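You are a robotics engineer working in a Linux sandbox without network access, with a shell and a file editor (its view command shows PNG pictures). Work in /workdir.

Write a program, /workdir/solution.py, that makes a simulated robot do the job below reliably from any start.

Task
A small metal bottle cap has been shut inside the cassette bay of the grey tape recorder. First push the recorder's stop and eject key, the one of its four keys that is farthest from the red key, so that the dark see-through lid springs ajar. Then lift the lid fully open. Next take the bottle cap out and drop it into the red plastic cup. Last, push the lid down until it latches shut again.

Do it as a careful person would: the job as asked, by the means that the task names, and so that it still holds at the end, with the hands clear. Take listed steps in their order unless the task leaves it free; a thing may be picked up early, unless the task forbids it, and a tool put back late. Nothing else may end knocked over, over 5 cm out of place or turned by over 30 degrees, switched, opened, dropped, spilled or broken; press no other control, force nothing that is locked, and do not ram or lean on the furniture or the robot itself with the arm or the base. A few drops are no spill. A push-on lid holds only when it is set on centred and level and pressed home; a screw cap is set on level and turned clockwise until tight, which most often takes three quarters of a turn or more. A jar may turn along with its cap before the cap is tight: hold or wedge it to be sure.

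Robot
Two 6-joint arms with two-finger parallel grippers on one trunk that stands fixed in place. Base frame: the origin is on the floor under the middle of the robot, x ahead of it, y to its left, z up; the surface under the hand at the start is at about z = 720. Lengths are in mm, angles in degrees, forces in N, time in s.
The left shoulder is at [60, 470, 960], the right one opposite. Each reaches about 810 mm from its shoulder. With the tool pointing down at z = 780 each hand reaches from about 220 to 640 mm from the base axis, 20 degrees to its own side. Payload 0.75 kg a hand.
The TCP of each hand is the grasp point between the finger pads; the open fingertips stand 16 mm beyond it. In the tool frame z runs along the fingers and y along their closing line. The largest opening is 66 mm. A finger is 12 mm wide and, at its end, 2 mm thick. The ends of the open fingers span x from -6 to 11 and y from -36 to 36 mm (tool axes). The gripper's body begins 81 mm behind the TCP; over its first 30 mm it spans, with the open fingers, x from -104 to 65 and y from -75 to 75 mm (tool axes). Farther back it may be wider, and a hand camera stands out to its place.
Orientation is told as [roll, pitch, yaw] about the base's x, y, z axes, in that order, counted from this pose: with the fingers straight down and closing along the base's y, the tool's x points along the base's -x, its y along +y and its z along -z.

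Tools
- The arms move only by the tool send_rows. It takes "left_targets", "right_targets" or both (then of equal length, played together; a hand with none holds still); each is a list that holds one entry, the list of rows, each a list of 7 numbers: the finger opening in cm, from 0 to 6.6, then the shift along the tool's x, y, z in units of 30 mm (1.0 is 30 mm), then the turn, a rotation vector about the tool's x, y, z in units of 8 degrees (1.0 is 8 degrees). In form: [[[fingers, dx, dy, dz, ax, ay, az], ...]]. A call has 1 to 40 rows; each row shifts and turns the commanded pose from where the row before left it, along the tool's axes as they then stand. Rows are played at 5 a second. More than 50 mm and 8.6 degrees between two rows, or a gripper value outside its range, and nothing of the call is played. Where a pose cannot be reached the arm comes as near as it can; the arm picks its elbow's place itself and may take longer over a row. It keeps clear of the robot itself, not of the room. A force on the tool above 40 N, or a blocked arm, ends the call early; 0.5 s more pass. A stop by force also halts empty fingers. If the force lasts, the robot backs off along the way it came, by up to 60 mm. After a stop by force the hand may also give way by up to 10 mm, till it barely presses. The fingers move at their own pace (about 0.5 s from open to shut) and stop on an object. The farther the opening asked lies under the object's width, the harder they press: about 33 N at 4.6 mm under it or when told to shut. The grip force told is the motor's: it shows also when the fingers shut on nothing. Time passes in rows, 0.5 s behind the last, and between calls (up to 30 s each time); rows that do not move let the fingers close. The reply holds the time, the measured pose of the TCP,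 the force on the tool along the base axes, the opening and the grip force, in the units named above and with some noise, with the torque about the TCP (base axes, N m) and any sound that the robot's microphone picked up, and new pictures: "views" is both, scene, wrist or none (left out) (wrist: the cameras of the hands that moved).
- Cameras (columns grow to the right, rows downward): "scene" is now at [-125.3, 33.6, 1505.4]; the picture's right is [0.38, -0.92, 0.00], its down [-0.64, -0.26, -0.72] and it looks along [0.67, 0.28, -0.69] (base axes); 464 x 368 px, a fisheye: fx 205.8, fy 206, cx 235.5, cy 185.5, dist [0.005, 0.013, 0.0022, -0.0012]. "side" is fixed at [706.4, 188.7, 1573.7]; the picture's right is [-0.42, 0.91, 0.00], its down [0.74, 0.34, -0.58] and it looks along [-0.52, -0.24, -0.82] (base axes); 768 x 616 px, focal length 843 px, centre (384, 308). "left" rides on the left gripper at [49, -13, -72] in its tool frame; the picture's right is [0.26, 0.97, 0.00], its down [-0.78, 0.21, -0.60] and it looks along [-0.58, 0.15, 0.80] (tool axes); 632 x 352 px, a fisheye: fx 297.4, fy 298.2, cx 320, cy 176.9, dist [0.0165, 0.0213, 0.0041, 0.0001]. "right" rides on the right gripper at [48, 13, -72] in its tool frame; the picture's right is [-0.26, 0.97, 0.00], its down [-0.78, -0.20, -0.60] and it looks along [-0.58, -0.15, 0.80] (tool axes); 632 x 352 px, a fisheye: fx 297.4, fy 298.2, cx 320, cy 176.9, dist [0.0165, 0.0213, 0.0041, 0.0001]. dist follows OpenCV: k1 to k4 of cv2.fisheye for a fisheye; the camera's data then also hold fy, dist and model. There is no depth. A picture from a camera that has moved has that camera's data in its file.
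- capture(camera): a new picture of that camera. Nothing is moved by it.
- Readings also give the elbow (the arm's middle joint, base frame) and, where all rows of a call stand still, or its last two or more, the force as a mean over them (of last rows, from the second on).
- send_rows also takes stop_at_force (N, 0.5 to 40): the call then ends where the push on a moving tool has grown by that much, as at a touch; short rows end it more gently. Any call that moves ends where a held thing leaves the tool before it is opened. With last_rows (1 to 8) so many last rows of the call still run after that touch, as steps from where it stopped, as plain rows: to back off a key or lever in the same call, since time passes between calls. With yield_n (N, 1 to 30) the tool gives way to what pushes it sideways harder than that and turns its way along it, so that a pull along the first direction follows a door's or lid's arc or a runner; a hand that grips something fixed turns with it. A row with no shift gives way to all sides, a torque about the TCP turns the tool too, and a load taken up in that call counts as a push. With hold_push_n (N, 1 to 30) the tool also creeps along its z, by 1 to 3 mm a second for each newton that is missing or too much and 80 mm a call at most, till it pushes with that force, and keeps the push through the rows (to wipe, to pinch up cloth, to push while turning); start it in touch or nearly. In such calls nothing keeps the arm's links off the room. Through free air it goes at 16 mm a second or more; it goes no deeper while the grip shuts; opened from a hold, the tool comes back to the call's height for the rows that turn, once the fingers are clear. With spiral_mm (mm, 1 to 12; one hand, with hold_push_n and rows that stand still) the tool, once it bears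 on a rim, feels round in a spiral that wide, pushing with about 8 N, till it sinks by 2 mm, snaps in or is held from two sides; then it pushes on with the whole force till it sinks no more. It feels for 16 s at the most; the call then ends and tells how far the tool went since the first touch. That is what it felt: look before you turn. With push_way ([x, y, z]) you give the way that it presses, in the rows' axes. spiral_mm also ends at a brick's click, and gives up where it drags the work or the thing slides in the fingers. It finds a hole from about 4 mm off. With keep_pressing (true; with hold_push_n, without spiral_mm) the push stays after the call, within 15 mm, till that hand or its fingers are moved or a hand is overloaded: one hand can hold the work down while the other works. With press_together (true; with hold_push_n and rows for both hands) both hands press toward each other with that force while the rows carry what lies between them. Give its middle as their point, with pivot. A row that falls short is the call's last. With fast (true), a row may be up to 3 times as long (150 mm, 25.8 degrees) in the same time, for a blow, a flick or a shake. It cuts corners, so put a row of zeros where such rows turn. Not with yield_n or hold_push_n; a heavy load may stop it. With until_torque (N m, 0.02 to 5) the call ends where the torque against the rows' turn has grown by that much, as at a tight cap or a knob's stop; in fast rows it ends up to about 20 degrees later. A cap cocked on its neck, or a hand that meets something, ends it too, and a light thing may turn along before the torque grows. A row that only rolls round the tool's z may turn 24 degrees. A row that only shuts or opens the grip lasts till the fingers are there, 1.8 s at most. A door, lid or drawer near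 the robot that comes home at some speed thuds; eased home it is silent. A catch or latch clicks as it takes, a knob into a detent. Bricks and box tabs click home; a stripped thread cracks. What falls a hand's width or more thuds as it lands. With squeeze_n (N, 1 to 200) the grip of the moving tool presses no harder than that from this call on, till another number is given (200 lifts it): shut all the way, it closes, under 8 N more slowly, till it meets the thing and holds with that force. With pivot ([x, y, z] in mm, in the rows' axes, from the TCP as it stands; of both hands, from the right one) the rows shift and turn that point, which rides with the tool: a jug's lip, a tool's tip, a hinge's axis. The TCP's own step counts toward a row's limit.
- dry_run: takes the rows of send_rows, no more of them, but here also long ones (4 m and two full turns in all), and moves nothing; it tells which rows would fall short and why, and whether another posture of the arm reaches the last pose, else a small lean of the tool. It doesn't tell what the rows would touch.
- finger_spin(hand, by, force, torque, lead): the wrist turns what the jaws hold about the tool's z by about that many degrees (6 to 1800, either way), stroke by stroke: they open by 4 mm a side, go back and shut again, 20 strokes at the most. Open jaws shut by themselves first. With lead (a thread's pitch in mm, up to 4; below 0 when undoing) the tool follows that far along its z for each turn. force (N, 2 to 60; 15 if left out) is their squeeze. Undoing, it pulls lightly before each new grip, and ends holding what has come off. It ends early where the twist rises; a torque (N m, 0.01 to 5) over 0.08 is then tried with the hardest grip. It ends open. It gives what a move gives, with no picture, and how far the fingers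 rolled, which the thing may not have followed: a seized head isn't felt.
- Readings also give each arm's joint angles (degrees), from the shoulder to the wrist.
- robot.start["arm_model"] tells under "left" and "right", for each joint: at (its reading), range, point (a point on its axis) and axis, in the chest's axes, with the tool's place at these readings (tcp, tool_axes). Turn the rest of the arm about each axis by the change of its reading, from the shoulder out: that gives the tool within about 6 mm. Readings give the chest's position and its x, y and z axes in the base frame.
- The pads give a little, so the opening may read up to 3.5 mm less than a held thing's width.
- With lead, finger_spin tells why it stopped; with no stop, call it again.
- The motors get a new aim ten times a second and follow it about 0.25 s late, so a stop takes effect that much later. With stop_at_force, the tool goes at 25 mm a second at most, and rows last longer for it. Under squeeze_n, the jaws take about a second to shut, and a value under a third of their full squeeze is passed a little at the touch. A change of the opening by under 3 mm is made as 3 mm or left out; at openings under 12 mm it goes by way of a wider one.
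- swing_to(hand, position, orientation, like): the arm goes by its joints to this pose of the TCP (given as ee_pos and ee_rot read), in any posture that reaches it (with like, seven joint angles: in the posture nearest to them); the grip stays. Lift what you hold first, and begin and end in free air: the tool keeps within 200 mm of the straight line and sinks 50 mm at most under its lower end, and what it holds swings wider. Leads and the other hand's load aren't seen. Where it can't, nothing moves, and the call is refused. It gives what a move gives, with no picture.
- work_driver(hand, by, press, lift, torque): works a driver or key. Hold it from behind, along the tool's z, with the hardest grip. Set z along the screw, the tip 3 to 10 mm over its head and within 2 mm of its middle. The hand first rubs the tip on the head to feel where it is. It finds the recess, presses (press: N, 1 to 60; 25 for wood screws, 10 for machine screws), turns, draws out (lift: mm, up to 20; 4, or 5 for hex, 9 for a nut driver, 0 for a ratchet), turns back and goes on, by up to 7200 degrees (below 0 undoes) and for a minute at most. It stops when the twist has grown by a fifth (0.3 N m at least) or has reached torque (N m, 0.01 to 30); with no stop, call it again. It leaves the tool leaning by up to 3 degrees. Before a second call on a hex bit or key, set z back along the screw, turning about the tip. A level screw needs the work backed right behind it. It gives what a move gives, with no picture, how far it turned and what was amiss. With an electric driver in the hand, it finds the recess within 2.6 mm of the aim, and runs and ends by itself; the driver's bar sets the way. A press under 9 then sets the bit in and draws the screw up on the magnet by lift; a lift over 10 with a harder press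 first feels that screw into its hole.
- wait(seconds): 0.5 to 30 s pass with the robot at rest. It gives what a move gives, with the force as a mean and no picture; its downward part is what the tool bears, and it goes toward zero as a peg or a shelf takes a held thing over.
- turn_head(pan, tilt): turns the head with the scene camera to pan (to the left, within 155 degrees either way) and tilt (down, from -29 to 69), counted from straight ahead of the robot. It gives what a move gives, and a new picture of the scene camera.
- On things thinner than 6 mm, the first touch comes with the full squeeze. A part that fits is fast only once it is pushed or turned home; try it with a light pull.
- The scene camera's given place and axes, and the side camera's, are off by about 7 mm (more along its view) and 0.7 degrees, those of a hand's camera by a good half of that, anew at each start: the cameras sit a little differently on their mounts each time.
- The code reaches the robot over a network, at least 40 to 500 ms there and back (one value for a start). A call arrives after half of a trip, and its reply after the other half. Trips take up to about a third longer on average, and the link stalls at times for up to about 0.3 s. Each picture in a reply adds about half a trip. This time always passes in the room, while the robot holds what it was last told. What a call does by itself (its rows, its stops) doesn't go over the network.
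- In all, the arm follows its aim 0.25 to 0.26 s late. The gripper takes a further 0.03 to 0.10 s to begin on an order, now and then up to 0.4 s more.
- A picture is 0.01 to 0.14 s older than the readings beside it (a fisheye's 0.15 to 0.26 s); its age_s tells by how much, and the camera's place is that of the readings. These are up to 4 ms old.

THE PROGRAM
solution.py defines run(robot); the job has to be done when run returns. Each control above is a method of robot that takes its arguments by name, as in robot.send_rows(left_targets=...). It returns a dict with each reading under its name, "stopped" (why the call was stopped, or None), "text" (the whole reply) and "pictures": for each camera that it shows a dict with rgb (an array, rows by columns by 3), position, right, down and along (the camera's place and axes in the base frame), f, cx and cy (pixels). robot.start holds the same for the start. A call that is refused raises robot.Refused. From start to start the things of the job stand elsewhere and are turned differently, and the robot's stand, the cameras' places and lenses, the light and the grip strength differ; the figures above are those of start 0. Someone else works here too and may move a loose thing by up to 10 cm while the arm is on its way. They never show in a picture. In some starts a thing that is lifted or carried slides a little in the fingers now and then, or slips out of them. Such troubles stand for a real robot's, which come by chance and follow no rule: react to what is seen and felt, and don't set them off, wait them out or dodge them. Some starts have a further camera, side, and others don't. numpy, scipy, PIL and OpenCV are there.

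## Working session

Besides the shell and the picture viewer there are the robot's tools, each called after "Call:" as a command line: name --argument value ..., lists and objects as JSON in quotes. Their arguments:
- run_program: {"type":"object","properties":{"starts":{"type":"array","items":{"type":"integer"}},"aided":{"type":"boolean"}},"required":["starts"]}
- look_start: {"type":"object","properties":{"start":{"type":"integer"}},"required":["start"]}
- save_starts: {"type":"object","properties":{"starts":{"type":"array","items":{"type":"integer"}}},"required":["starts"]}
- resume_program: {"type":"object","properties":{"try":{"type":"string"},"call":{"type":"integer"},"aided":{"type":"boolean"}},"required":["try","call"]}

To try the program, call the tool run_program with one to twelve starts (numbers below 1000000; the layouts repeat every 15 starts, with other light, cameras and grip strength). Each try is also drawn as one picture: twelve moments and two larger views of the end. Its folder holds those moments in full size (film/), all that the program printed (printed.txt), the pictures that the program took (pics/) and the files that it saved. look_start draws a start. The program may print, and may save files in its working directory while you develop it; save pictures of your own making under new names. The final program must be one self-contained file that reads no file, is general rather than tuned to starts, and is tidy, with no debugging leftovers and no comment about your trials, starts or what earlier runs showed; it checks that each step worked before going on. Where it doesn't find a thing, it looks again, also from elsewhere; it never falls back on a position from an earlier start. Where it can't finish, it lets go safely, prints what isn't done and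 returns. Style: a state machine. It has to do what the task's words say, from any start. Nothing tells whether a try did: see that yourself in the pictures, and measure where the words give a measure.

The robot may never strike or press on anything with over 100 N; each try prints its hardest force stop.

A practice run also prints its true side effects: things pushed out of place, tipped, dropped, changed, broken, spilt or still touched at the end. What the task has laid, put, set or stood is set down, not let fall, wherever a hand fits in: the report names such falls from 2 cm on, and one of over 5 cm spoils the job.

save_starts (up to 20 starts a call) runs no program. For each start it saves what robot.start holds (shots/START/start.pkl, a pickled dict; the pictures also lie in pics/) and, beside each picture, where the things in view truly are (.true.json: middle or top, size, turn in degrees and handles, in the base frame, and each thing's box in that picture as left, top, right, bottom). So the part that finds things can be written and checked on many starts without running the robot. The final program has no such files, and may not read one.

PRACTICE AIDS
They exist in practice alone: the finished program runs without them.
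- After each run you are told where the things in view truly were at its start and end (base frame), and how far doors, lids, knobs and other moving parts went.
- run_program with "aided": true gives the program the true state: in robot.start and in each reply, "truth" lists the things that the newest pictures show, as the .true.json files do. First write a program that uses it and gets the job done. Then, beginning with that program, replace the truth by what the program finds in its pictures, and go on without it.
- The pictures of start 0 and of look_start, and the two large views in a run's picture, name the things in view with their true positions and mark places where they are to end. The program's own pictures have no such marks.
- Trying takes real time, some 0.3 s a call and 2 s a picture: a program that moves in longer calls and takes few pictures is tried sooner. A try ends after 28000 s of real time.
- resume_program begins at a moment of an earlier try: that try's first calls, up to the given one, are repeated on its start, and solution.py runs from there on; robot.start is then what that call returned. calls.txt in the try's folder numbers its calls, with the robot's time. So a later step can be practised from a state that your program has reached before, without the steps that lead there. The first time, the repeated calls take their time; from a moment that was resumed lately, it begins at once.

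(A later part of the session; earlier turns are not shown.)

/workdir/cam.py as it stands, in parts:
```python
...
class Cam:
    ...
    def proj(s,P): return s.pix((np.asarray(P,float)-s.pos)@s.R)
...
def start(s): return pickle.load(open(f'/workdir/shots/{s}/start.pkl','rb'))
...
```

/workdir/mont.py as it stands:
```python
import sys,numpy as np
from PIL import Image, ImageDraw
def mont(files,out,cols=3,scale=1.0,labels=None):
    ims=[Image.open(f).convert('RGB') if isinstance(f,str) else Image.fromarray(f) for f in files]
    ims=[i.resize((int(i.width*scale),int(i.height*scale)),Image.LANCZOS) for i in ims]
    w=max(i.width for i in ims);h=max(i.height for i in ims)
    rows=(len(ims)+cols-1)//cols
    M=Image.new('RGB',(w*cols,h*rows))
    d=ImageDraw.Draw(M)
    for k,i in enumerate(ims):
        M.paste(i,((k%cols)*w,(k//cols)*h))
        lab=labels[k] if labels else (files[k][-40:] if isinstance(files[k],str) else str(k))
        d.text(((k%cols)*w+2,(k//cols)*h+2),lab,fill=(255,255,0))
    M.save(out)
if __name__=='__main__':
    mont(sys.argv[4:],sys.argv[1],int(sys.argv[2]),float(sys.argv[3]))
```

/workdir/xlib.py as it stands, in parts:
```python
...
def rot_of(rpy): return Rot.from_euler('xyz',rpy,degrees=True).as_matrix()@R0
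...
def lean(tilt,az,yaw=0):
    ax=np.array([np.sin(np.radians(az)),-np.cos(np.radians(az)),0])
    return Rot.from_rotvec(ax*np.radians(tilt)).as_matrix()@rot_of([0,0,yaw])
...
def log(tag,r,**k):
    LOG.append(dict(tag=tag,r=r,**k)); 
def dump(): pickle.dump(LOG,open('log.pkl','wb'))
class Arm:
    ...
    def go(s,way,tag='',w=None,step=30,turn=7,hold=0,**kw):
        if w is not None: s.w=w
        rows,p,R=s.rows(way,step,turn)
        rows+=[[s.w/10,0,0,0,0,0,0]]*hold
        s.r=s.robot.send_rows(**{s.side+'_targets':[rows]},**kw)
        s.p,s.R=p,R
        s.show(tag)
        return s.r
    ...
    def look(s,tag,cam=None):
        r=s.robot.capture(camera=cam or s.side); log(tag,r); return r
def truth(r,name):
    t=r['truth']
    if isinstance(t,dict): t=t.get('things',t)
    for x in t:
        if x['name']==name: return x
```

View /workdir/v/a.png

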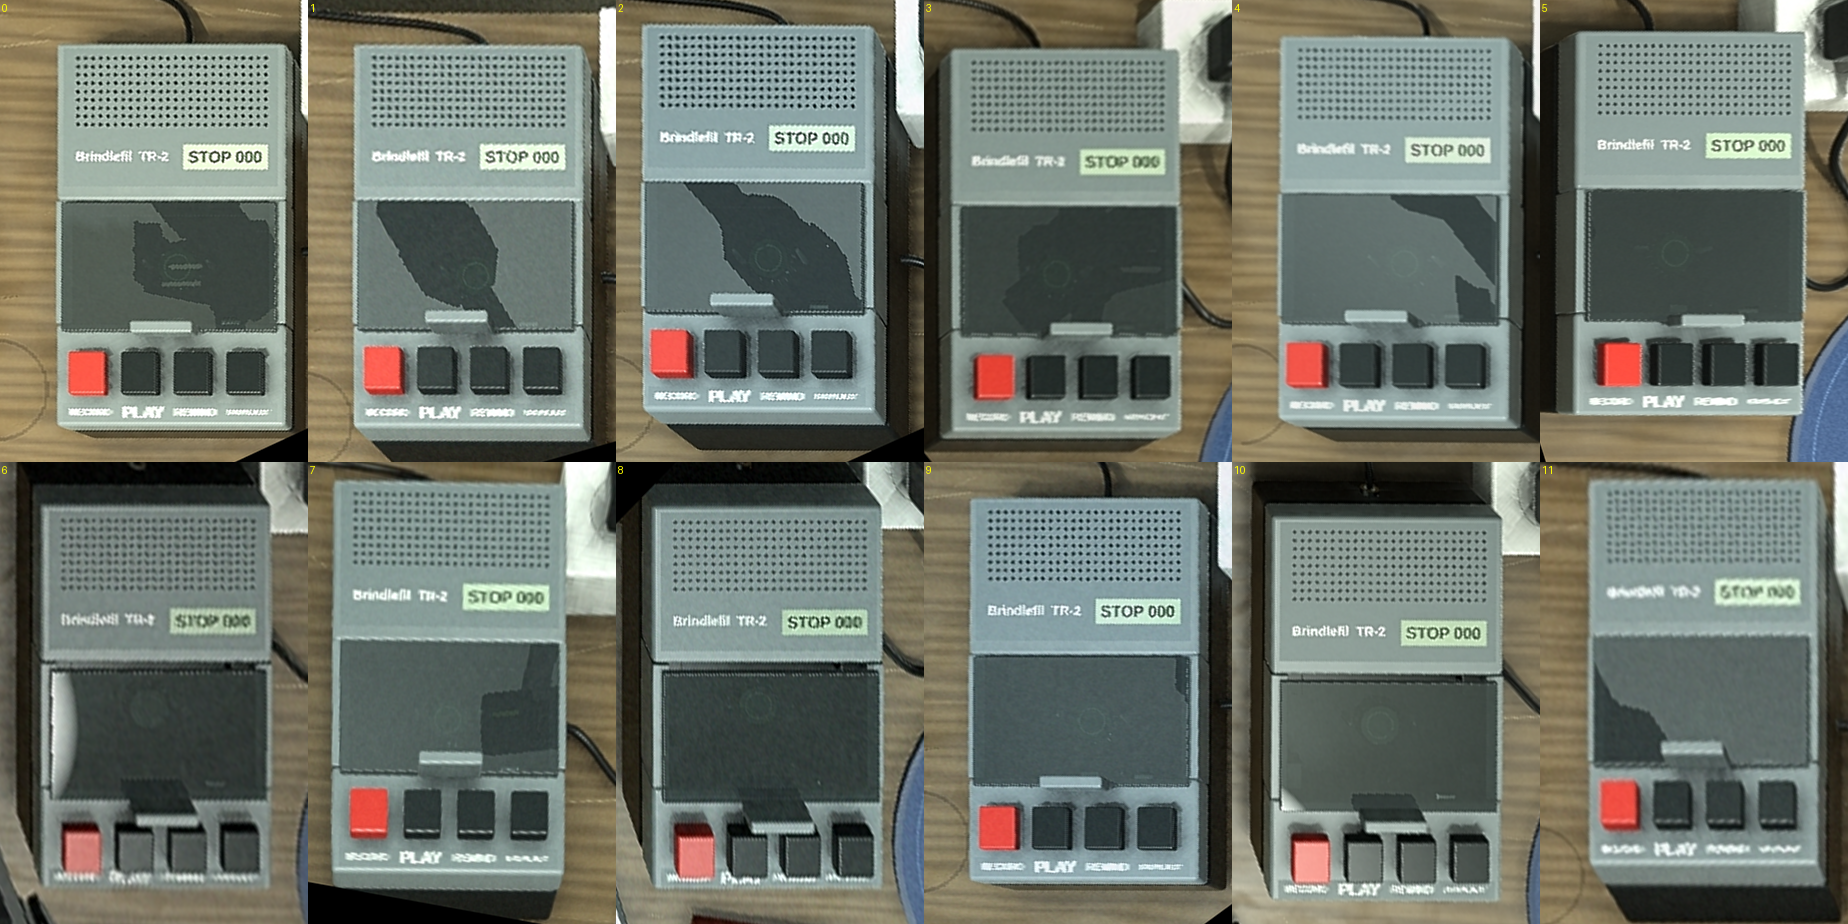

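```bash
cd /workdir; cat > e2.py <<'E'
def st(r):
    for n in ('cassette lid','tape stop and eject button','bottle cap'):
        t=truth(r,n)
        if t: print('   ',n,t)
def run(robot):
    log('start',robot.start)
    c=np.array(truth(robot.start,'tape recorder')['centre']); c[2]=772
    L=Arm(robot,'left');A=Arm(robot,'right')
    L.go([([330,200,1100],rot_of([0,0,0]))],'left away')
    A.go([(c+[-60,-20,230],lean(0,35))],'survey'); A.look('s')
    A.go([(c+[-20,0,150],lean(0,35))],'survey'); A.look('s')
    A.go([(c+[0,0,90],lean(0,35))],'survey'); A.look('s')
    A.go([(c+[-20,0,150],lean(0,35,35))],'survey'); A.look('s')
    A.go([(c+[20,-20,120],lean(10,35,80))],'survey'); A.look('s')
    A.go([(c+[40,0,80],lean(20,35,35))],'survey'); A.look('s')
    R=lean(22,35,35)
    key=c+[92,51,9]
    A.go([(key+[0,0,25]-16*R[:,2],R)],'overkey',w=0); A.look('overkey')
    for i in range(14):
        A.go([(A.p+[0,0,-4],R)],'down')
        if i>3:
            r=A.look('d'); print(truth(r,'tape stop and eject button')['now'],truth(r,'cassette lid')['now'],[l for l in A.r['text'].split('\n') if 'ound' in l or 'click' in l])
            if truth(r,'cassette lid')['now']>3: break
    print(A.r['text'])
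    A.go([(A.p+[0,0,60],R)],'up'); st(A.look('up')); A.look('s','side')
    A.go([(c+[-20,0,150],lean(0,35))],'survey',w=66); st(A.look('s'))
    A.go([(c+[20,-20,120],lean(10,35,80))],'survey'); A.look('s')
    A.go([(c+[60,-100,70],lean(30,90,90))],'survey'); A.look('s')
    A.go([(c+[0,-150,200],lean(0,90,0))],'survey'); st(A.look('s','side'))
    dump()
E
cat xlib.py e2.py > solution.py
```

```text
(no output)
```

Call:
run_program --starts '[1]' --aided true

```text
start 1: the program ran to its end; ended at 36 s after 40 calls; force stops 0; side effects: none; picture: runs/003_start1/film.png
truly, at the start (base frame, mm): tape stop and eject button middle [582.0, -129.0, 777.0], slid to -0.0 (shut 0.0, open 4.0); cassette lid middle [516.0, -180.0, 775.0], turned to -0.0 degrees (shut 0.0, open 100.0); plastic cup middle [321.0, 56.0, 770.0], turned -172.0 degrees; lid middle [370.0, 170.0, 930.0], turned 90.0 degrees; water bottle middle [370.0, 170.0, 826.0], turned 90.0 degrees; recorder plug middle [360.0, -60.0, 754.0], turned 90.0 degrees; tape recorder middle [490.0, -180.0, 746.0], turned 90.0 degrees; headphones middle [516.0, -435.0, 758.0], turned -90.0 degrees; tape record button middle [582.0, -231.0, 777.0], slid to -0.0 (shut 0.0, open 4.0); tape play button middle [582.0, -197.0, 777.0], slid to -0.0 (shut 0.0, open 4.0); recorder cord middle [476.0, -48.0, 733.0]; tape rewind button middle [582.0, -163.0, 777.0], slid to -0.0 (shut 0.0, open 4.0); flight case plug middle [360.0, -550.0, 754.0], turned 90.0 degrees
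truly, at the end (base frame, mm): tape stop and eject button middle [582.0, -129.0, 777.0], slid to -0.0 (shut 0.0, open 4.0); cassette lid middle [515.0, -180.0, 785.0], turned to 12.2 degrees (shut 0.0, open 100.0); plastic cup middle [321.0, 56.0, 770.0], turned -172.0 degrees; lid middle [370.0, 170.0, 930.0], turned 90.0 degrees; tape record button middle [582.0, -231.0, 777.0], slid to -0.0 (shut 0.0, open 4.0); headphones middle [516.0, -435.0, 758.0], turned -90.0 degrees; tape play button middle [582.0, -197.0, 777.0], slid to -0.0 (shut 0.0, open 4.0); tape recorder middle [490.0, -180.0, 746.0], turned 90.0 degrees; tape rewind button middle [582.0, -163.0, 777.0], slid to -0.0 (shut 0.0, open 4.0); water bottle middle [370.0, 170.0, 826.0], turned 90.0 degrees; flight case plug middle [360.0, -550.0, 754.0], turned 90.0 degrees; cassette middle [715.0, -300.0, 725.0], turned 107.0 degrees; sponge middle [730.0, -450.0, 736.0]; recorder plug middle [360.0, -60.0, 754.0], turned 90.0 degrees; recorder cord middle [476.0, -48.0, 733.0]; flight case cord middle [478.0, -617.0, 735.0]
truly, parts that move: tape stop and eject button slides from 0 (shut) to 4 (open) mm: -0 at the start, -0 to 3.2 on the way, -0 at the end; cassette lid turns from 0 (shut) to 100 (open) degrees: -0 at the start, -0 to 12.3 on the way, 12.2 at the end; tape record button slides from 0 (shut) to 4 (open) mm: -0 at the start, -0 to -0 on the way, -0 at the end; tape play button slides from 0 (shut) to 4 (open) mm: -0 at the start, -0 to -0 on the way, -0 at the end; tape rewind button slides from 0 (shut) to 4 (open) mm: -0 at the start, -0 to -0 on the way, -0 at the end
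1, 0.0, 63.1, 1.0, 43.4, -2.6]
right_elbow: [287.0, -323.1, 1102.1]
right joints allow a turn about the tool's z of: [170.0, -170.0]
chest position: [-0.1, -0.0, 960.2]
chest axes: [[1.0, 0.0, 0.0001], [0.0, 1.0, 0.0], [-0.0001, 0.0, 1.0]]
head pan, tilt: [-19.5, 68.8]
heard: click
up t 25.0 cmd [ 577.1 -132.4  844.8] off [ -4.8  -3.6 -25.5] rot [-1.3  2.  -0.2] F [-0.1, -0.7, -8.5] w 0.0 15.7 J [32.9, 48.5, 0.0, 62.3, 0.9, 49.7, -2.5] stop None {}
    cassette lid {'name': 'cassette lid', 'centre': [515.0, -180.0, 785.0], 'handles': [[550.0, -180.0, 801.0]], 'moves': 'turns', 'axis': [0.0, -1.0, 0.0], 'pivot': [470.0, -180.0, 774.0], 'now': 12.2, 'shut_open': [0.0, 100.0]}
    tape stop and eject button {'name': 'tape stop and eject button', 'centre': [582.0, -129.0, 777.0], 'handles': [[582.0, -129.0, 781.0]], 'moves': 'slides', 'axis': [0.0, 0.0, -1.0], 'now': -0.0, 'shut_open': [0.0, 4.0]}
survey t 27.3 cmd [ 470. -180.  922.] off [  1.9   0.2 -14. ] rot [-0.9  1.   0.1] F [17.9, 11.5, -0.6] w 65.4 0.0 J [35.2, 33.8, 0.0, 69.4, -0.2, 78.2, 35.1] stop None {}
    cassette lid {'name': 'cassette lid', 'centre': [515.0, -180.0, 785.0], 'handles': [[550.0, -180.0, 801.0]], 'moves': 'turns', 'axis': [0.0, -1.0, 0.0], 'pivot': [470.0, -180.0, 774.0], 'now': 12.2, 'shut_open': [0.0, 100.0]}
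    tape stop and eject button {'name': 'tape stop and eject button', 'centre': [582.0, -129.0, 777.0], 'handles': [[582.0, -129.0, 781.0]], 'moves': 'slides', 'axis': [0.0, 0.0, -1.0], 'now': -0.0, 'shut_open': [0.0, 4.0]}
survey t 30.6 cmd [ 510. -200.  892.] off [ -1.7   0.5 -13.8] rot [-1.   1.5 -0.2] F [17.5, 10.9, -1.4] w 65.4 0.0 J [30.9, 33.0, 0.0, 77.0, 0.6, 61.8, -49.2] stop None {}
survey t 32.2 cmd [ 550. -280.  842.] off [-1.6  1.5  2.1] rot [-0.4 -0.1 -0.1] F [-17.8, -2.7, 2.3] w 65.4 0.1 J [10.8, 38.2, 0.0, 79.9, 33.7, 60.5, -95.8] stop None {}
survey t 35.9 cmd [ 490. -330.  972.] off [ -0.6  -0.1 -14.9] rot [-0.2  1.7  0. ] F [-0.4, -1.3, -8.3] w 65.4 0.0 J [17.9, 21.2, 0.0, 80.6, 0.4, 79.9, 17.8] stop None {}
    cassette lid {'name': 'cassette lid', 'centre': [515.0, -180.0, 785.0], 'handles': [[550.0, -180.0, 801.0]], 'moves': 'turns', 'axis': [0.0, -1.0, 0.0], 'pivot': [470.0, -180.0, 774.0], 'now': 12.2, 'shut_open': [0.0, 100.0]}
    tape stop and eject button {'name': 'tape stop and eject button', 'centre': [582.0, -129.0, 777.0], 'handles': [[582.0, -129.0, 781.0]], 'moves': 'slides', 'axis': [0.0, 0.0, -1.0], 'now': -0.0, 'shut_open': [0.0, 4.0]}
```

```bash
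cd /workdir; head -n 32 runs/003_start1/printed.txt | cut -c1-220; ls runs/003_start1/pics/*.png; python3 - <<'E'
import pickle,glob
from mont import mont
f=sorted(glob.glob('runs/003_start1/pics/*right.png'))[1:]
mont(f[:7]+f[-5:],'v/a.png',3,1)
E
```

```text
left away t 1.8 cmd [ 330.  200. 1100.] off [ 2.7 -3.4 -5.6] rot [ 0.3  0.6 -0. ] F [13.4, -12.8, 6.3] w 66.0 0.0 J [44.9, 6.2, 0.0, 75.8, 0.3, 98.7, 45.0] stop None {}
survey t 3.5 cmd [ 430. -200. 1002.] off [-3.1 -2.7  2.3] rot [-0.1  0.4  0. ] F [-13.4, -10.5, -4.7] w 66.0 0.1 J [36.0, 19.5, 0.0, 74.1, 0.2, 86.8, 35.9] stop None {}
survey t 5.2 cmd [ 470. -180.  922.] off [-3.7 -0.9  2.6] rot [-0.2  0.3 -0.1] F [-15.7, -10.2, -1.3] w 66.0 0.0 J [35.4, 31.2, 0.0, 70.6, 0.1, 78.5, 35.4] stop None {}
survey t 6.7 cmd [ 490. -180.  862.] off [-2.8  0.5  3. ] rot [-0.2  0.3 -0.1] F [-15.1, -9.7, 0.0] w 66.0 0.1 J [34.2, 38.4, 0.0, 69.7, 0.1, 72.3, 34.2] stop None {}
survey t 8.6 cmd [ 470. -180.  922.] off [  0.5  -1.9 -16.4] rot [-1.1  1.6 -0.5] F [9.1, 6.2, -4.6] w 66.0 0.0 J [35.1, 33.9, 0.0, 69.8, 0.0, 78.3, 0.5] stop None {}
survey t 10.9 cmd [ 510. -200.  892.] off [ -1.6   0.7 -13.9] rot [-0.8  1.6  0. ] F [17.7, 11.8, -2.4] w 66.0 0.2 J [30.8, 33.0, 0.0, 77.1, 0.9, 61.7, -49.6] stop None {}
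survey t 13.2 cmd [ 530. -180.  852.] off [ 2.  -0.4  6.5] rot [-0.  -0.3  0.1] F [4.0, 1.9, 4.5] w 66.0 0.1 J [31.1, 33.5, 0.0, 82.5, 1.7, 43.8, -5.1] stop None {}
overkey t 14.7 cmd [ 577.1 -132.4  820.8] off [-0.8 -2.2  1.9] rot [-0.2  0.4 -0.3] F [-18.1, -12.4, 1.3] w 0.0 16.1 J [32.7, 47.9, 0.0, 63.3, 1.2, 47.3, -2.7] stop None {}
down t 15.7 cmd [ 577.1 -132.4  816.8] off [ 0.4 -0.8  3.8] rot [-0.1  0.3 -0.2] F [-6.7, -5.7, 2.8] w 0.0 15.9 J [32.8, 48.4, 0.0, 62.7, 1.1, 47.2, -2.7] stop None {}
down t 16.6 cmd [ 577.1 -132.4  812.8] off [1.9 0.7 5.8] rot [ 0.1 -0.2 -0.2] F [1.4, -0.6, 4.6] w 0.0 16.3 J [32.8, 48.8, 0.0, 62.7, 1.0, 46.4, -2.6] stop None {}
down t 17.4 cmd [ 577.1 -132.4  808.8] off [2.1 0.4 5.4] rot [ 0.1 -0.1 -0.2] F [0.2, -1.0, 4.9] w 0.0 16.3 J [32.9, 49.2, 0.0, 62.7, 1.0, 46.0, -2.6] stop None {}
down t 18.3 cmd [ 577.1 -132.4  804.8] off [2.2 0.9 5.8] rot [ 0.1 -0.2 -0.2] F [1.1, 0.0, 5.0] w 0.0 15.7 J [32.9, 49.5, 0.0, 62.7, 1.0, 45.6, -2.6] stop None {}
down t 19.3 cmd [ 577.1 -132.4  800.8] off [2.3 1.2 6.1] rot [ 0.1 -0.2 -0.2] F [4.5, 1.9, 5.9] w 0.0 15.6 J [32.9, 49.9, 0.0, 62.8, 1.0, 45.1, -2.6] stop None {}
-0.0 -0.0 []
down t 20.4 cmd [ 577.1 -132.4  796.8] off [2.3 1.2 6.5] rot [ 0.2 -0.2 -0.2] F [3.9, 2.5, 5.8] w 0.0 15.7 J [32.9, 50.2, 0.0, 63.0, 1.0, 44.5, -2.6] stop None {}
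-0.0 -0.0 []
down t 21.5 cmd [ 577.1 -132.4  792.8] off [2.3 1.1 6.7] rot [ 0.2 -0.2 -0.2] F [4.6, 2.4, 5.1] w 0.0 15.9 J [32.9, 50.6, 0.0, 63.1, 1.0, 44.1, -2.6] stop None {}
-0.0 -0.0 []
down t 22.6 cmd [ 577.1 -132.4  788.8] off [2.4 1.4 7.8] rot [ 0.2 -0.3 -0.1] F [3.3, 2.0, 6.0] w 0.0 15.8 J [32.9, 50.9, 0.0, 63.1, 1.0, 43.7, -2.6] stop None {}
0.6 -0.0 []
down t 23.7 cmd [ 577.1 -132.4  784.8] off [2.4 1.3 9.1] rot [ 0.2 -0.4 -0.1] F [-0.6, -0.8, 7.0] w 0.0 15.9 J [32.9, 51.1, 0.0, 63.1, 1.0, 43.4, -2.6] stop None {}
3.2 12.3 ['heard: click']
t: 23.7
left_ee_pos: [331.3, 199.5, 1095.5]
left_ee_rot: [0.3, 0.7, 0.1]
left_contact_force: [5.1, -5.5, 0.8]
left_moment: [-0.03, -0.11, 0.04]
left_gripper_width: 66.0
left_finger_force: 0.0
left_joint angles: [44.7, 5.6, 0.0, 76.2, 0.4, 98.9, 44.8]
left_elbow: [122.9, 407.9, 1253.1]
right_ee_pos: [579.5, -131.1, 793.9]
runs/003_start1/pics/000_left.png
runs/003_start1/pics/000_right.png
runs/003_start1/pics/000_scene.png
runs/003_start1/pics/000_side.png
runs/003_start1/pics/003_right.png
runs/003_start1/pics/006_right.png
runs/003_start1/pics/008_right.png
runs/003_start1/pics/010_right.png
runs/003_start1/pics/013_right.png
runs/003_start1/pics/015_right.png
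runs/003_start1/pics/017_right.png
runs/003_start1/pics/024_right.png
runs/003_start1/pics/026_right.png
runs/003_start1/pics/028_right.png
runs/003_start1/pics/031_right.png
runs/003_start1/pics/033_right.png
runs/003_start1/pics/035_right.png
runs/003_start1/pics/036_side.png
runs/003_start1/pics/039_right.png
runs/003_start1/pics/041_right.png
runs/003_start1/pics/043_right.png
runs/003_start1/pics/046_side.png
```

View /workdir/v/a.png

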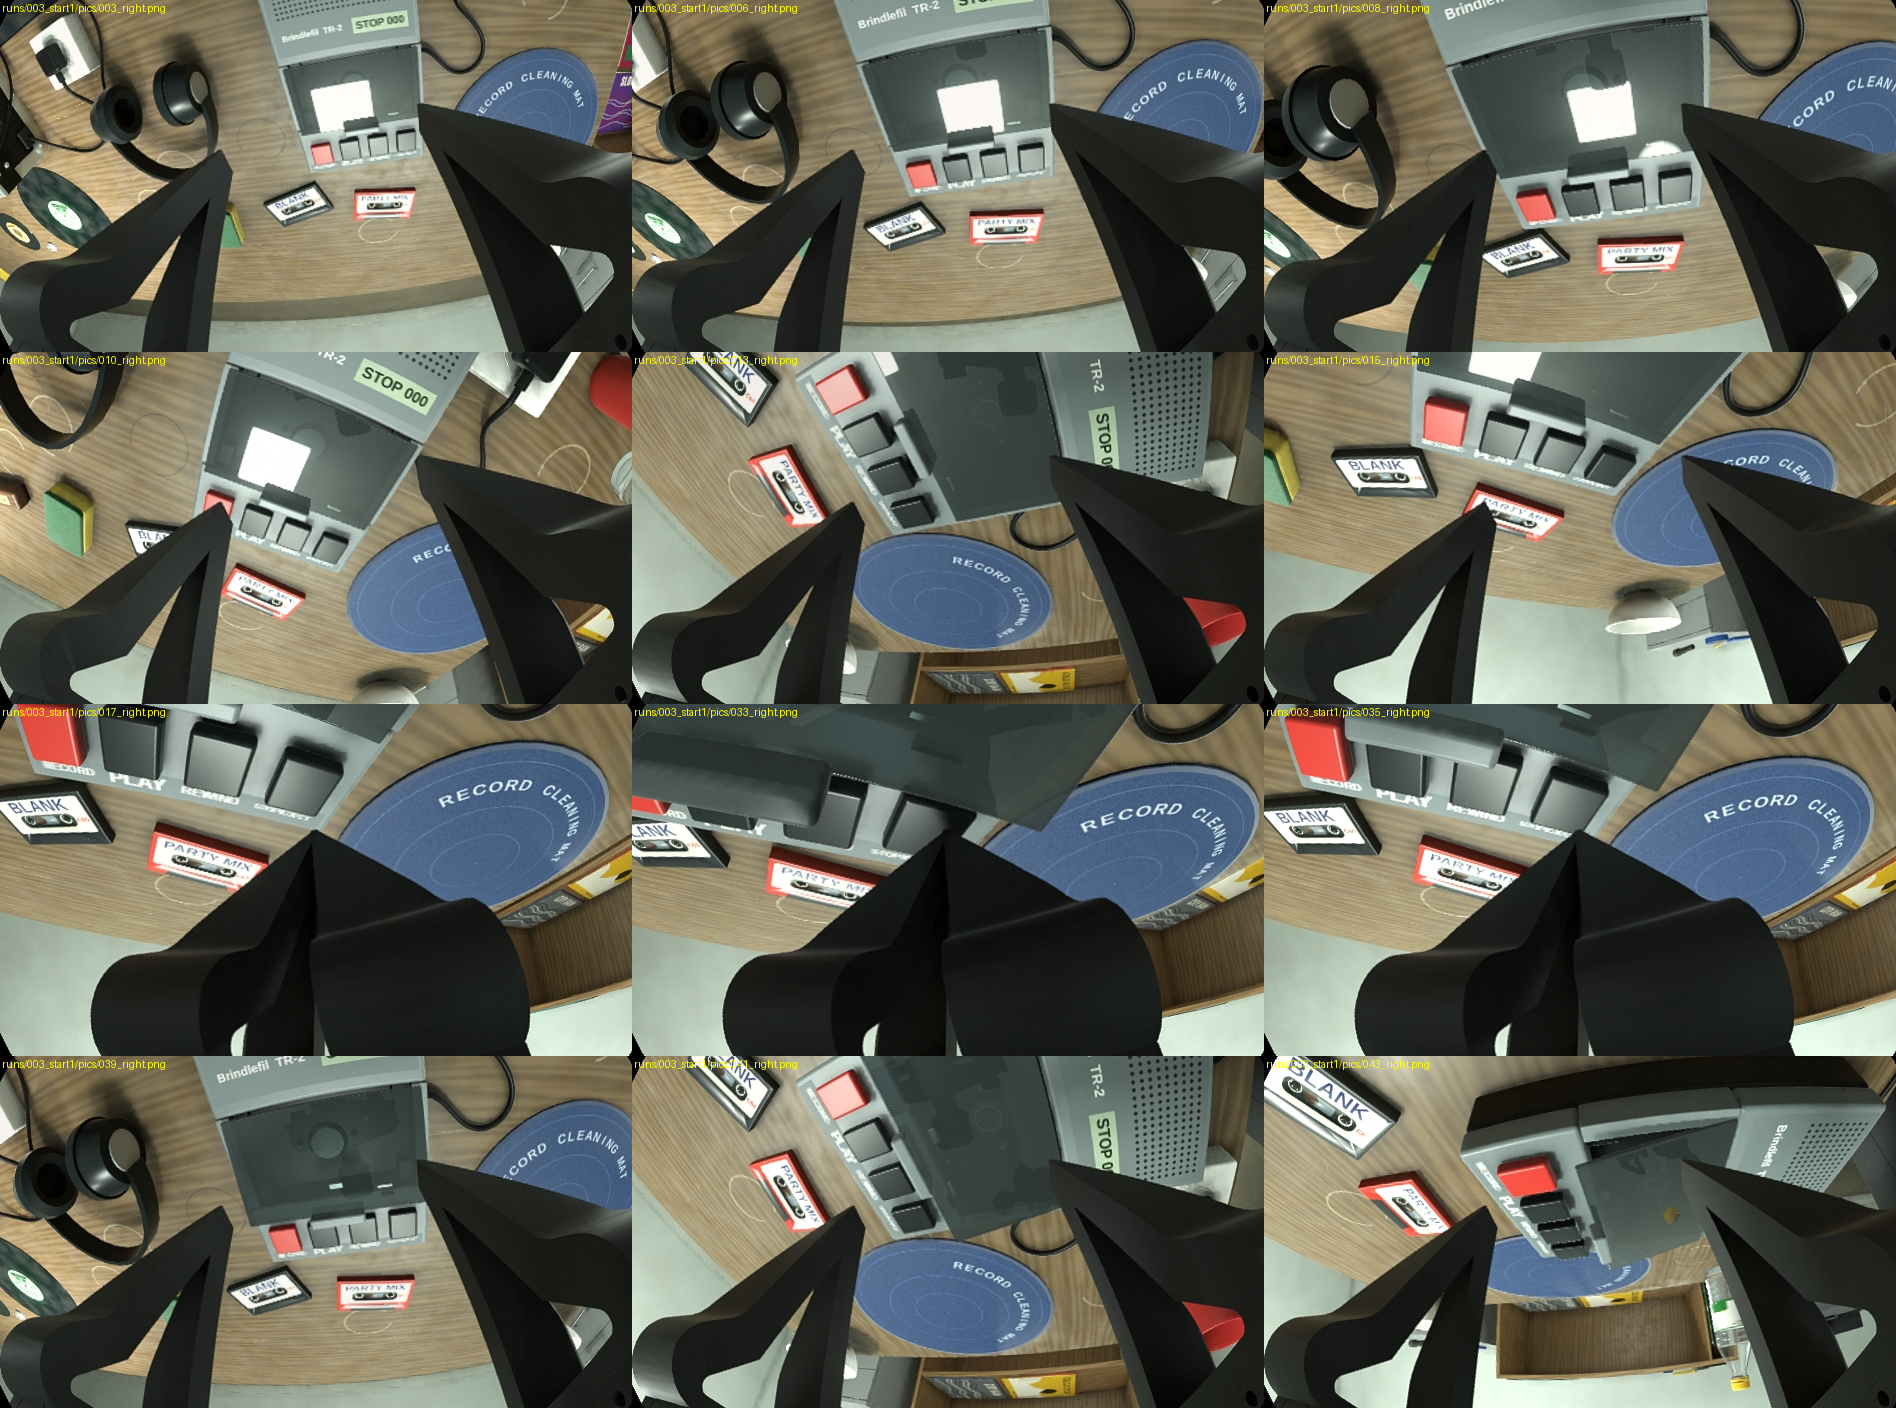

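```bash
cd /workdir; python3 - <<'E'
from PIL import Image
import numpy as np
from mont import mont
def cr(f,b): 
    a=np.asarray(Image.open(f).convert('RGB').crop(b).resize((900,690),Image.BICUBIC)).astype(float)
    return (255*(a/255)**0.7).astype(np.uint8)
P='runs/003_start1/pics/'
mont([cr(P+'043_right.png',(180,0,480,230)),cr(P+'008_right.png',(170,0,470,230)),cr(P+'013_right.png',(150,0,450,230)),cr(P+'039_right.png',(170,0,470,230))],'v/a.png',2)
E
```

```text
(no output)
```

View /workdir/v/a.png

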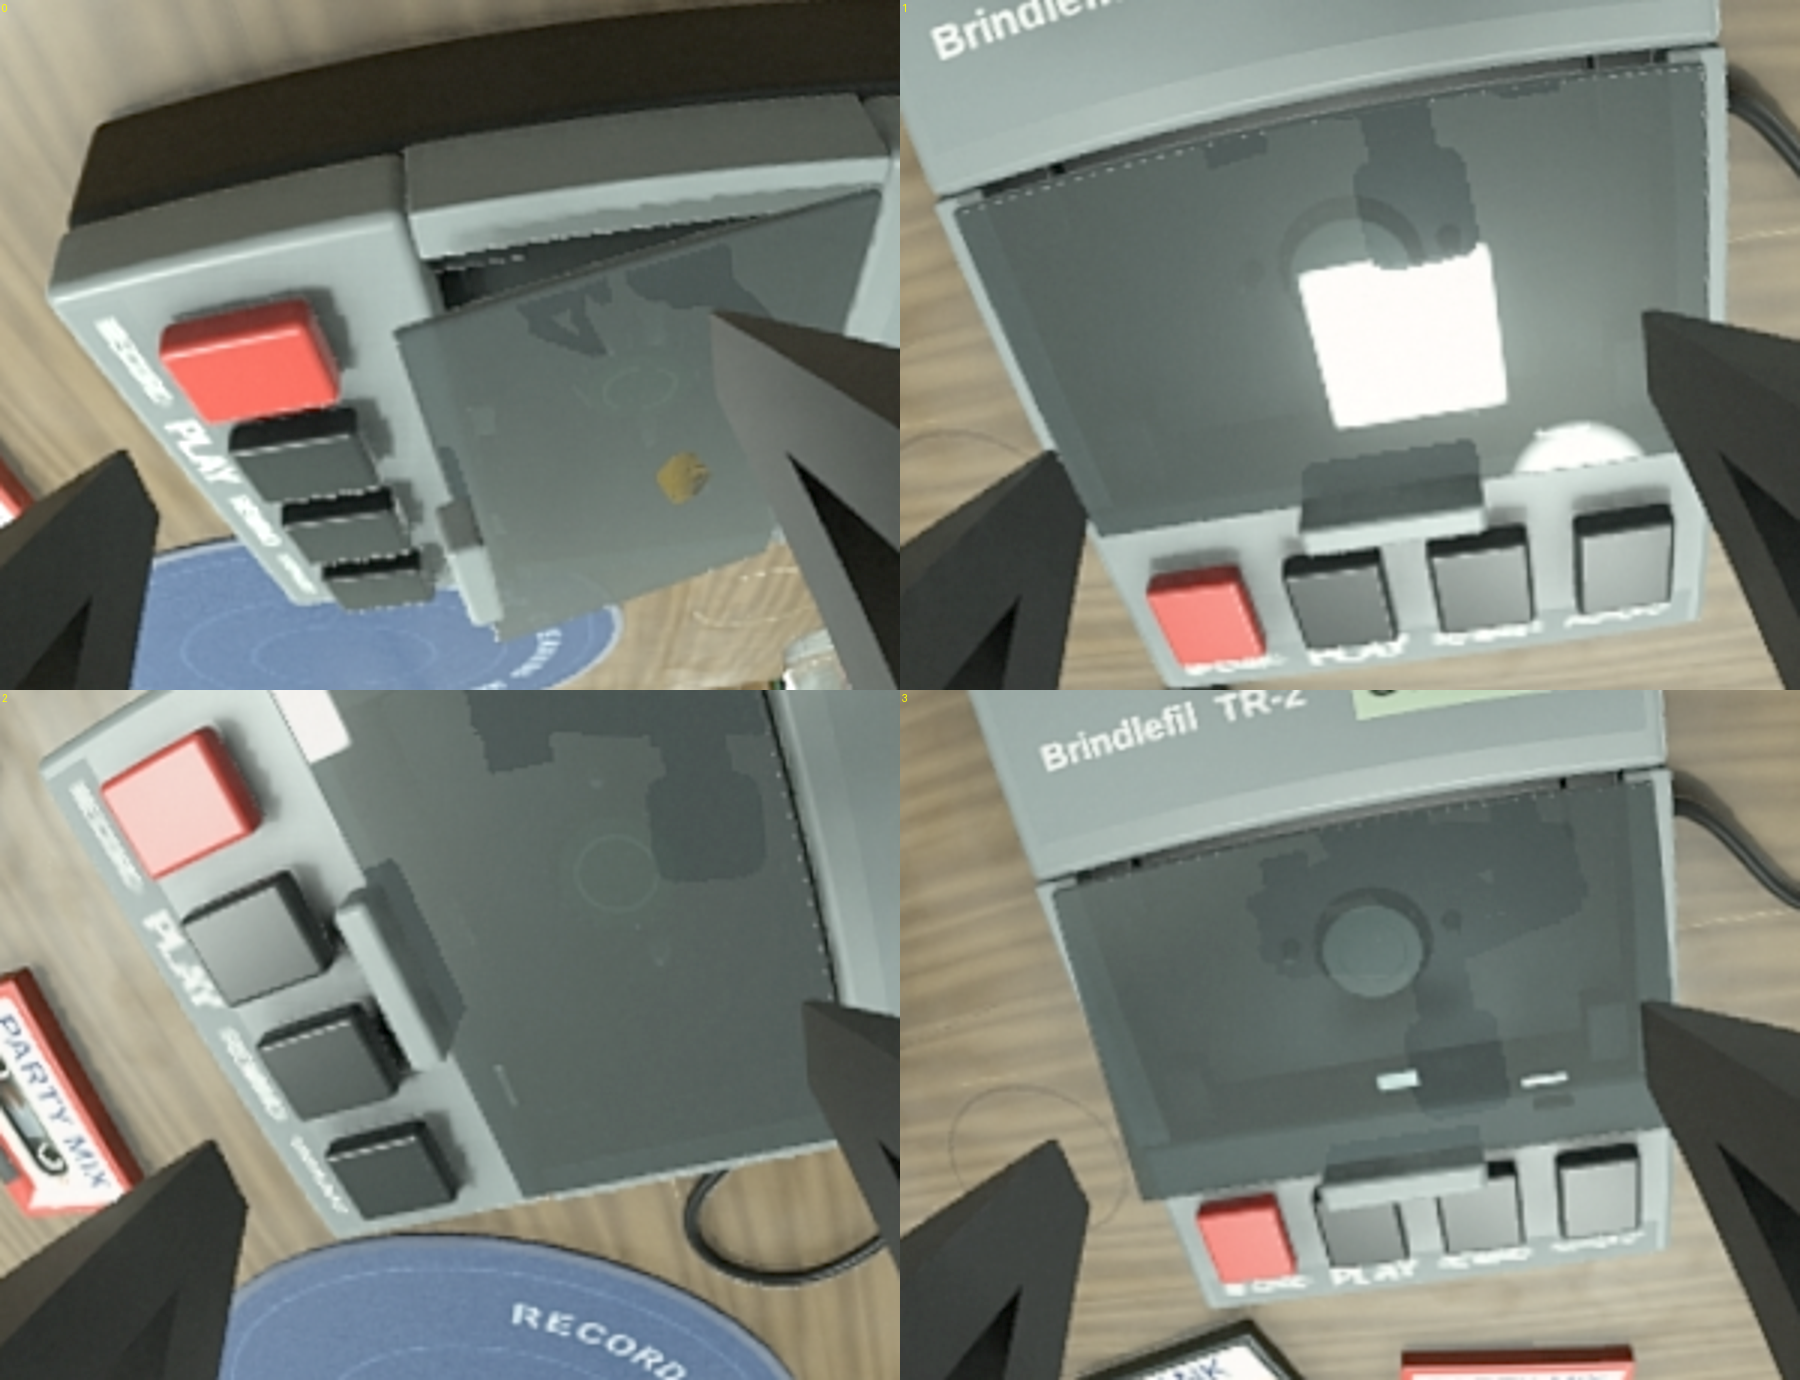

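```bash
cd /workdir; python3 - <<'E'
from cam import *
from mont import mont
from xlib import rot_of
ims=[]
for s in (0,1,2,4):
  d=start(s)
  for h in ('right',):
    C=Cam(d['pictures'][h]); R=rot_of(d[h+'_ee_rot']); p=np.array(d[h+'_ee_pos'])
    a=(255*(C.rgb/255.)**0.5).astype(np.uint8)
    a=cv2.resize(a,None,fx=3,fy=3,interpolation=cv2.INTER_CUBIC)
    for sy in(-1,1):
        for x in(-6,6):
            for z in (16,0,-20):
                u=C.proj(p+R@[x,sy*33,z]); cv2.circle(a,tuple(((u+.5)*3).astype(int)),3,(255,0,0),-1)
    ims.append(a[200:900,450:1500])
mont(ims,'v/a.png',2,0.9)
for s in range(20):
    d=start(s); h='right'
    C=Cam(d['pictures'][h]); R=rot_of(d[h+'_ee_rot']); p=np.array(d[h+'_ee_pos'])
    M=R.T@C.R
    if s==0: M0=M
    print(s,(R.T@(C.pos-p)).round(1),Rot.from_matrix(M@M0.T).as_rotvec(degrees=True).round(1),C.f,C.c,C.k,C.rgb.shape)
E
```

```text
0 [ 48.6  12.7 -73.2] [0. 0. 0.] [297.4 298.2] [320.  176.9] [0.0165 0.0213 0.0041 0.0001] (352, 632, 3)
1 [ 48.4  12.9 -73.2] [-0.2 -0.  -0.2] [297.4 298.2] [320.  176.9] [0.0165 0.0213 0.0041 0.0001] (352, 632, 3)
2 [ 48.8  12.8 -73. ] [ 0.  -0.2  0.2] [297.4 298.2] [320.  176.9] [0.0165 0.0213 0.0041 0.0001] (352, 632, 3)
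3 [ 48.5  13.2 -73.6] [-0.1 -0.   0.1] [297.4 298.2] [320.  176.9] [0.0165 0.0213 0.0041 0.0001] (352, 632, 3)
4 [ 47.8  12.8 -73.2] [-0.  -0.1  0. ] [297.4 298.2] [320.  176.9] [0.0165 0.0213 0.0041 0.0001] (352, 632, 3)
5 [ 48.3  13.  -73.2] [-0.  -0.1  0. ] [297.4 298.2] [320.  176.9] [0.0165 0.0213 0.0041 0.0001] (352, 632, 3)
6 [ 48.1  13.1 -73.6] [-0.  -0.1  0.1] [297.4 298.2] [320.  176.9] [0.0165 0.0213 0.0041 0.0001] (352, 632, 3)
7 [ 48.4  13.1 -73.6] [-0.1 -0.2  0.1] [297.4 298.2] [320.  176.9] [0.0165 0.0213 0.0041 0.0001] (352, 632, 3)
8 [ 48.3  12.8 -73.2] [-0.  -0.2  0. ] [297.4 298.2] [320.  176.9] [0.0165 0.0213 0.0041 0.0001] (352, 632, 3)
9 [ 48.4  12.9 -73.3] [ 0.  -0.1  0. ] [297.4 298.2] [320.  176.9] [0.0165 0.0213 0.0041 0.0001] (352, 632, 3)
10 [ 47.9  13.1 -73.5] [-0.  -0.1 -0. ] [297.4 298.2] [320.  176.9] [0.0165 0.0213 0.0041 0.0001] (352, 632, 3)
11 [ 48.4  12.9 -73.1] [-0.1 -0.1  0.1] [297.4 298.2] [320.  176.9] [0.0165 0.0213 0.0041 0.0001] (352, 632, 3)
12 [ 48.3  13.1 -73.3] [ 0.  -0.1  0.1] [297.4 298.2] [320.  176.9] [0.0165 0.0213 0.0041 0.0001] (352, 632, 3)
13 [ 48.   12.5 -73.3] [-0.1 -0.   0.1] [297.4 298.2] [320.  176.9] [0.0165 0.0213 0.0041 0.0001] (352, 632, 3)
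14 [ 48.1  12.7 -73.2] [-0.1  0.1  0.2] [297.4 298.2] [320.  176.9] [0.0165 0.0213 0.0041 0.0001] (352, 632, 3)
15 [ 48.   12.7 -73.6] [-0.  -0.1  0. ] [297.4 298.2] [320.  176.9] [0.0165 0.0213 0.0041 0.0001] (352, 632, 3)
16 [ 48.6  12.8 -73.3] [ 0.1 -0.1 -0. ] [297.4 298.2] [320.  176.9] [0.0165 0.0213 0.0041 0.0001] (352, 632, 3)
17 [ 48.2  13.  -73. ] [-0.1 -0.2  0. ] [297.4 298.2] [320.  176.9] [0.0165 0.0213 0.0041 0.0001] (352, 632, 3)
18 [ 48.3  12.9 -73.4] [-0.1 -0.   0. ] [297.4 298.2] [320.  176.9] [0.0165 0.0213 0.0041 0.0001] (352, 632, 3)
19 [ 48.6  12.9 -73.4] [ 0.  -0.1  0.1] [297.4 298.2] [320.  176.9] [0.0165 0.0213 0.0041 0.0001] (352, 632, 3)
```

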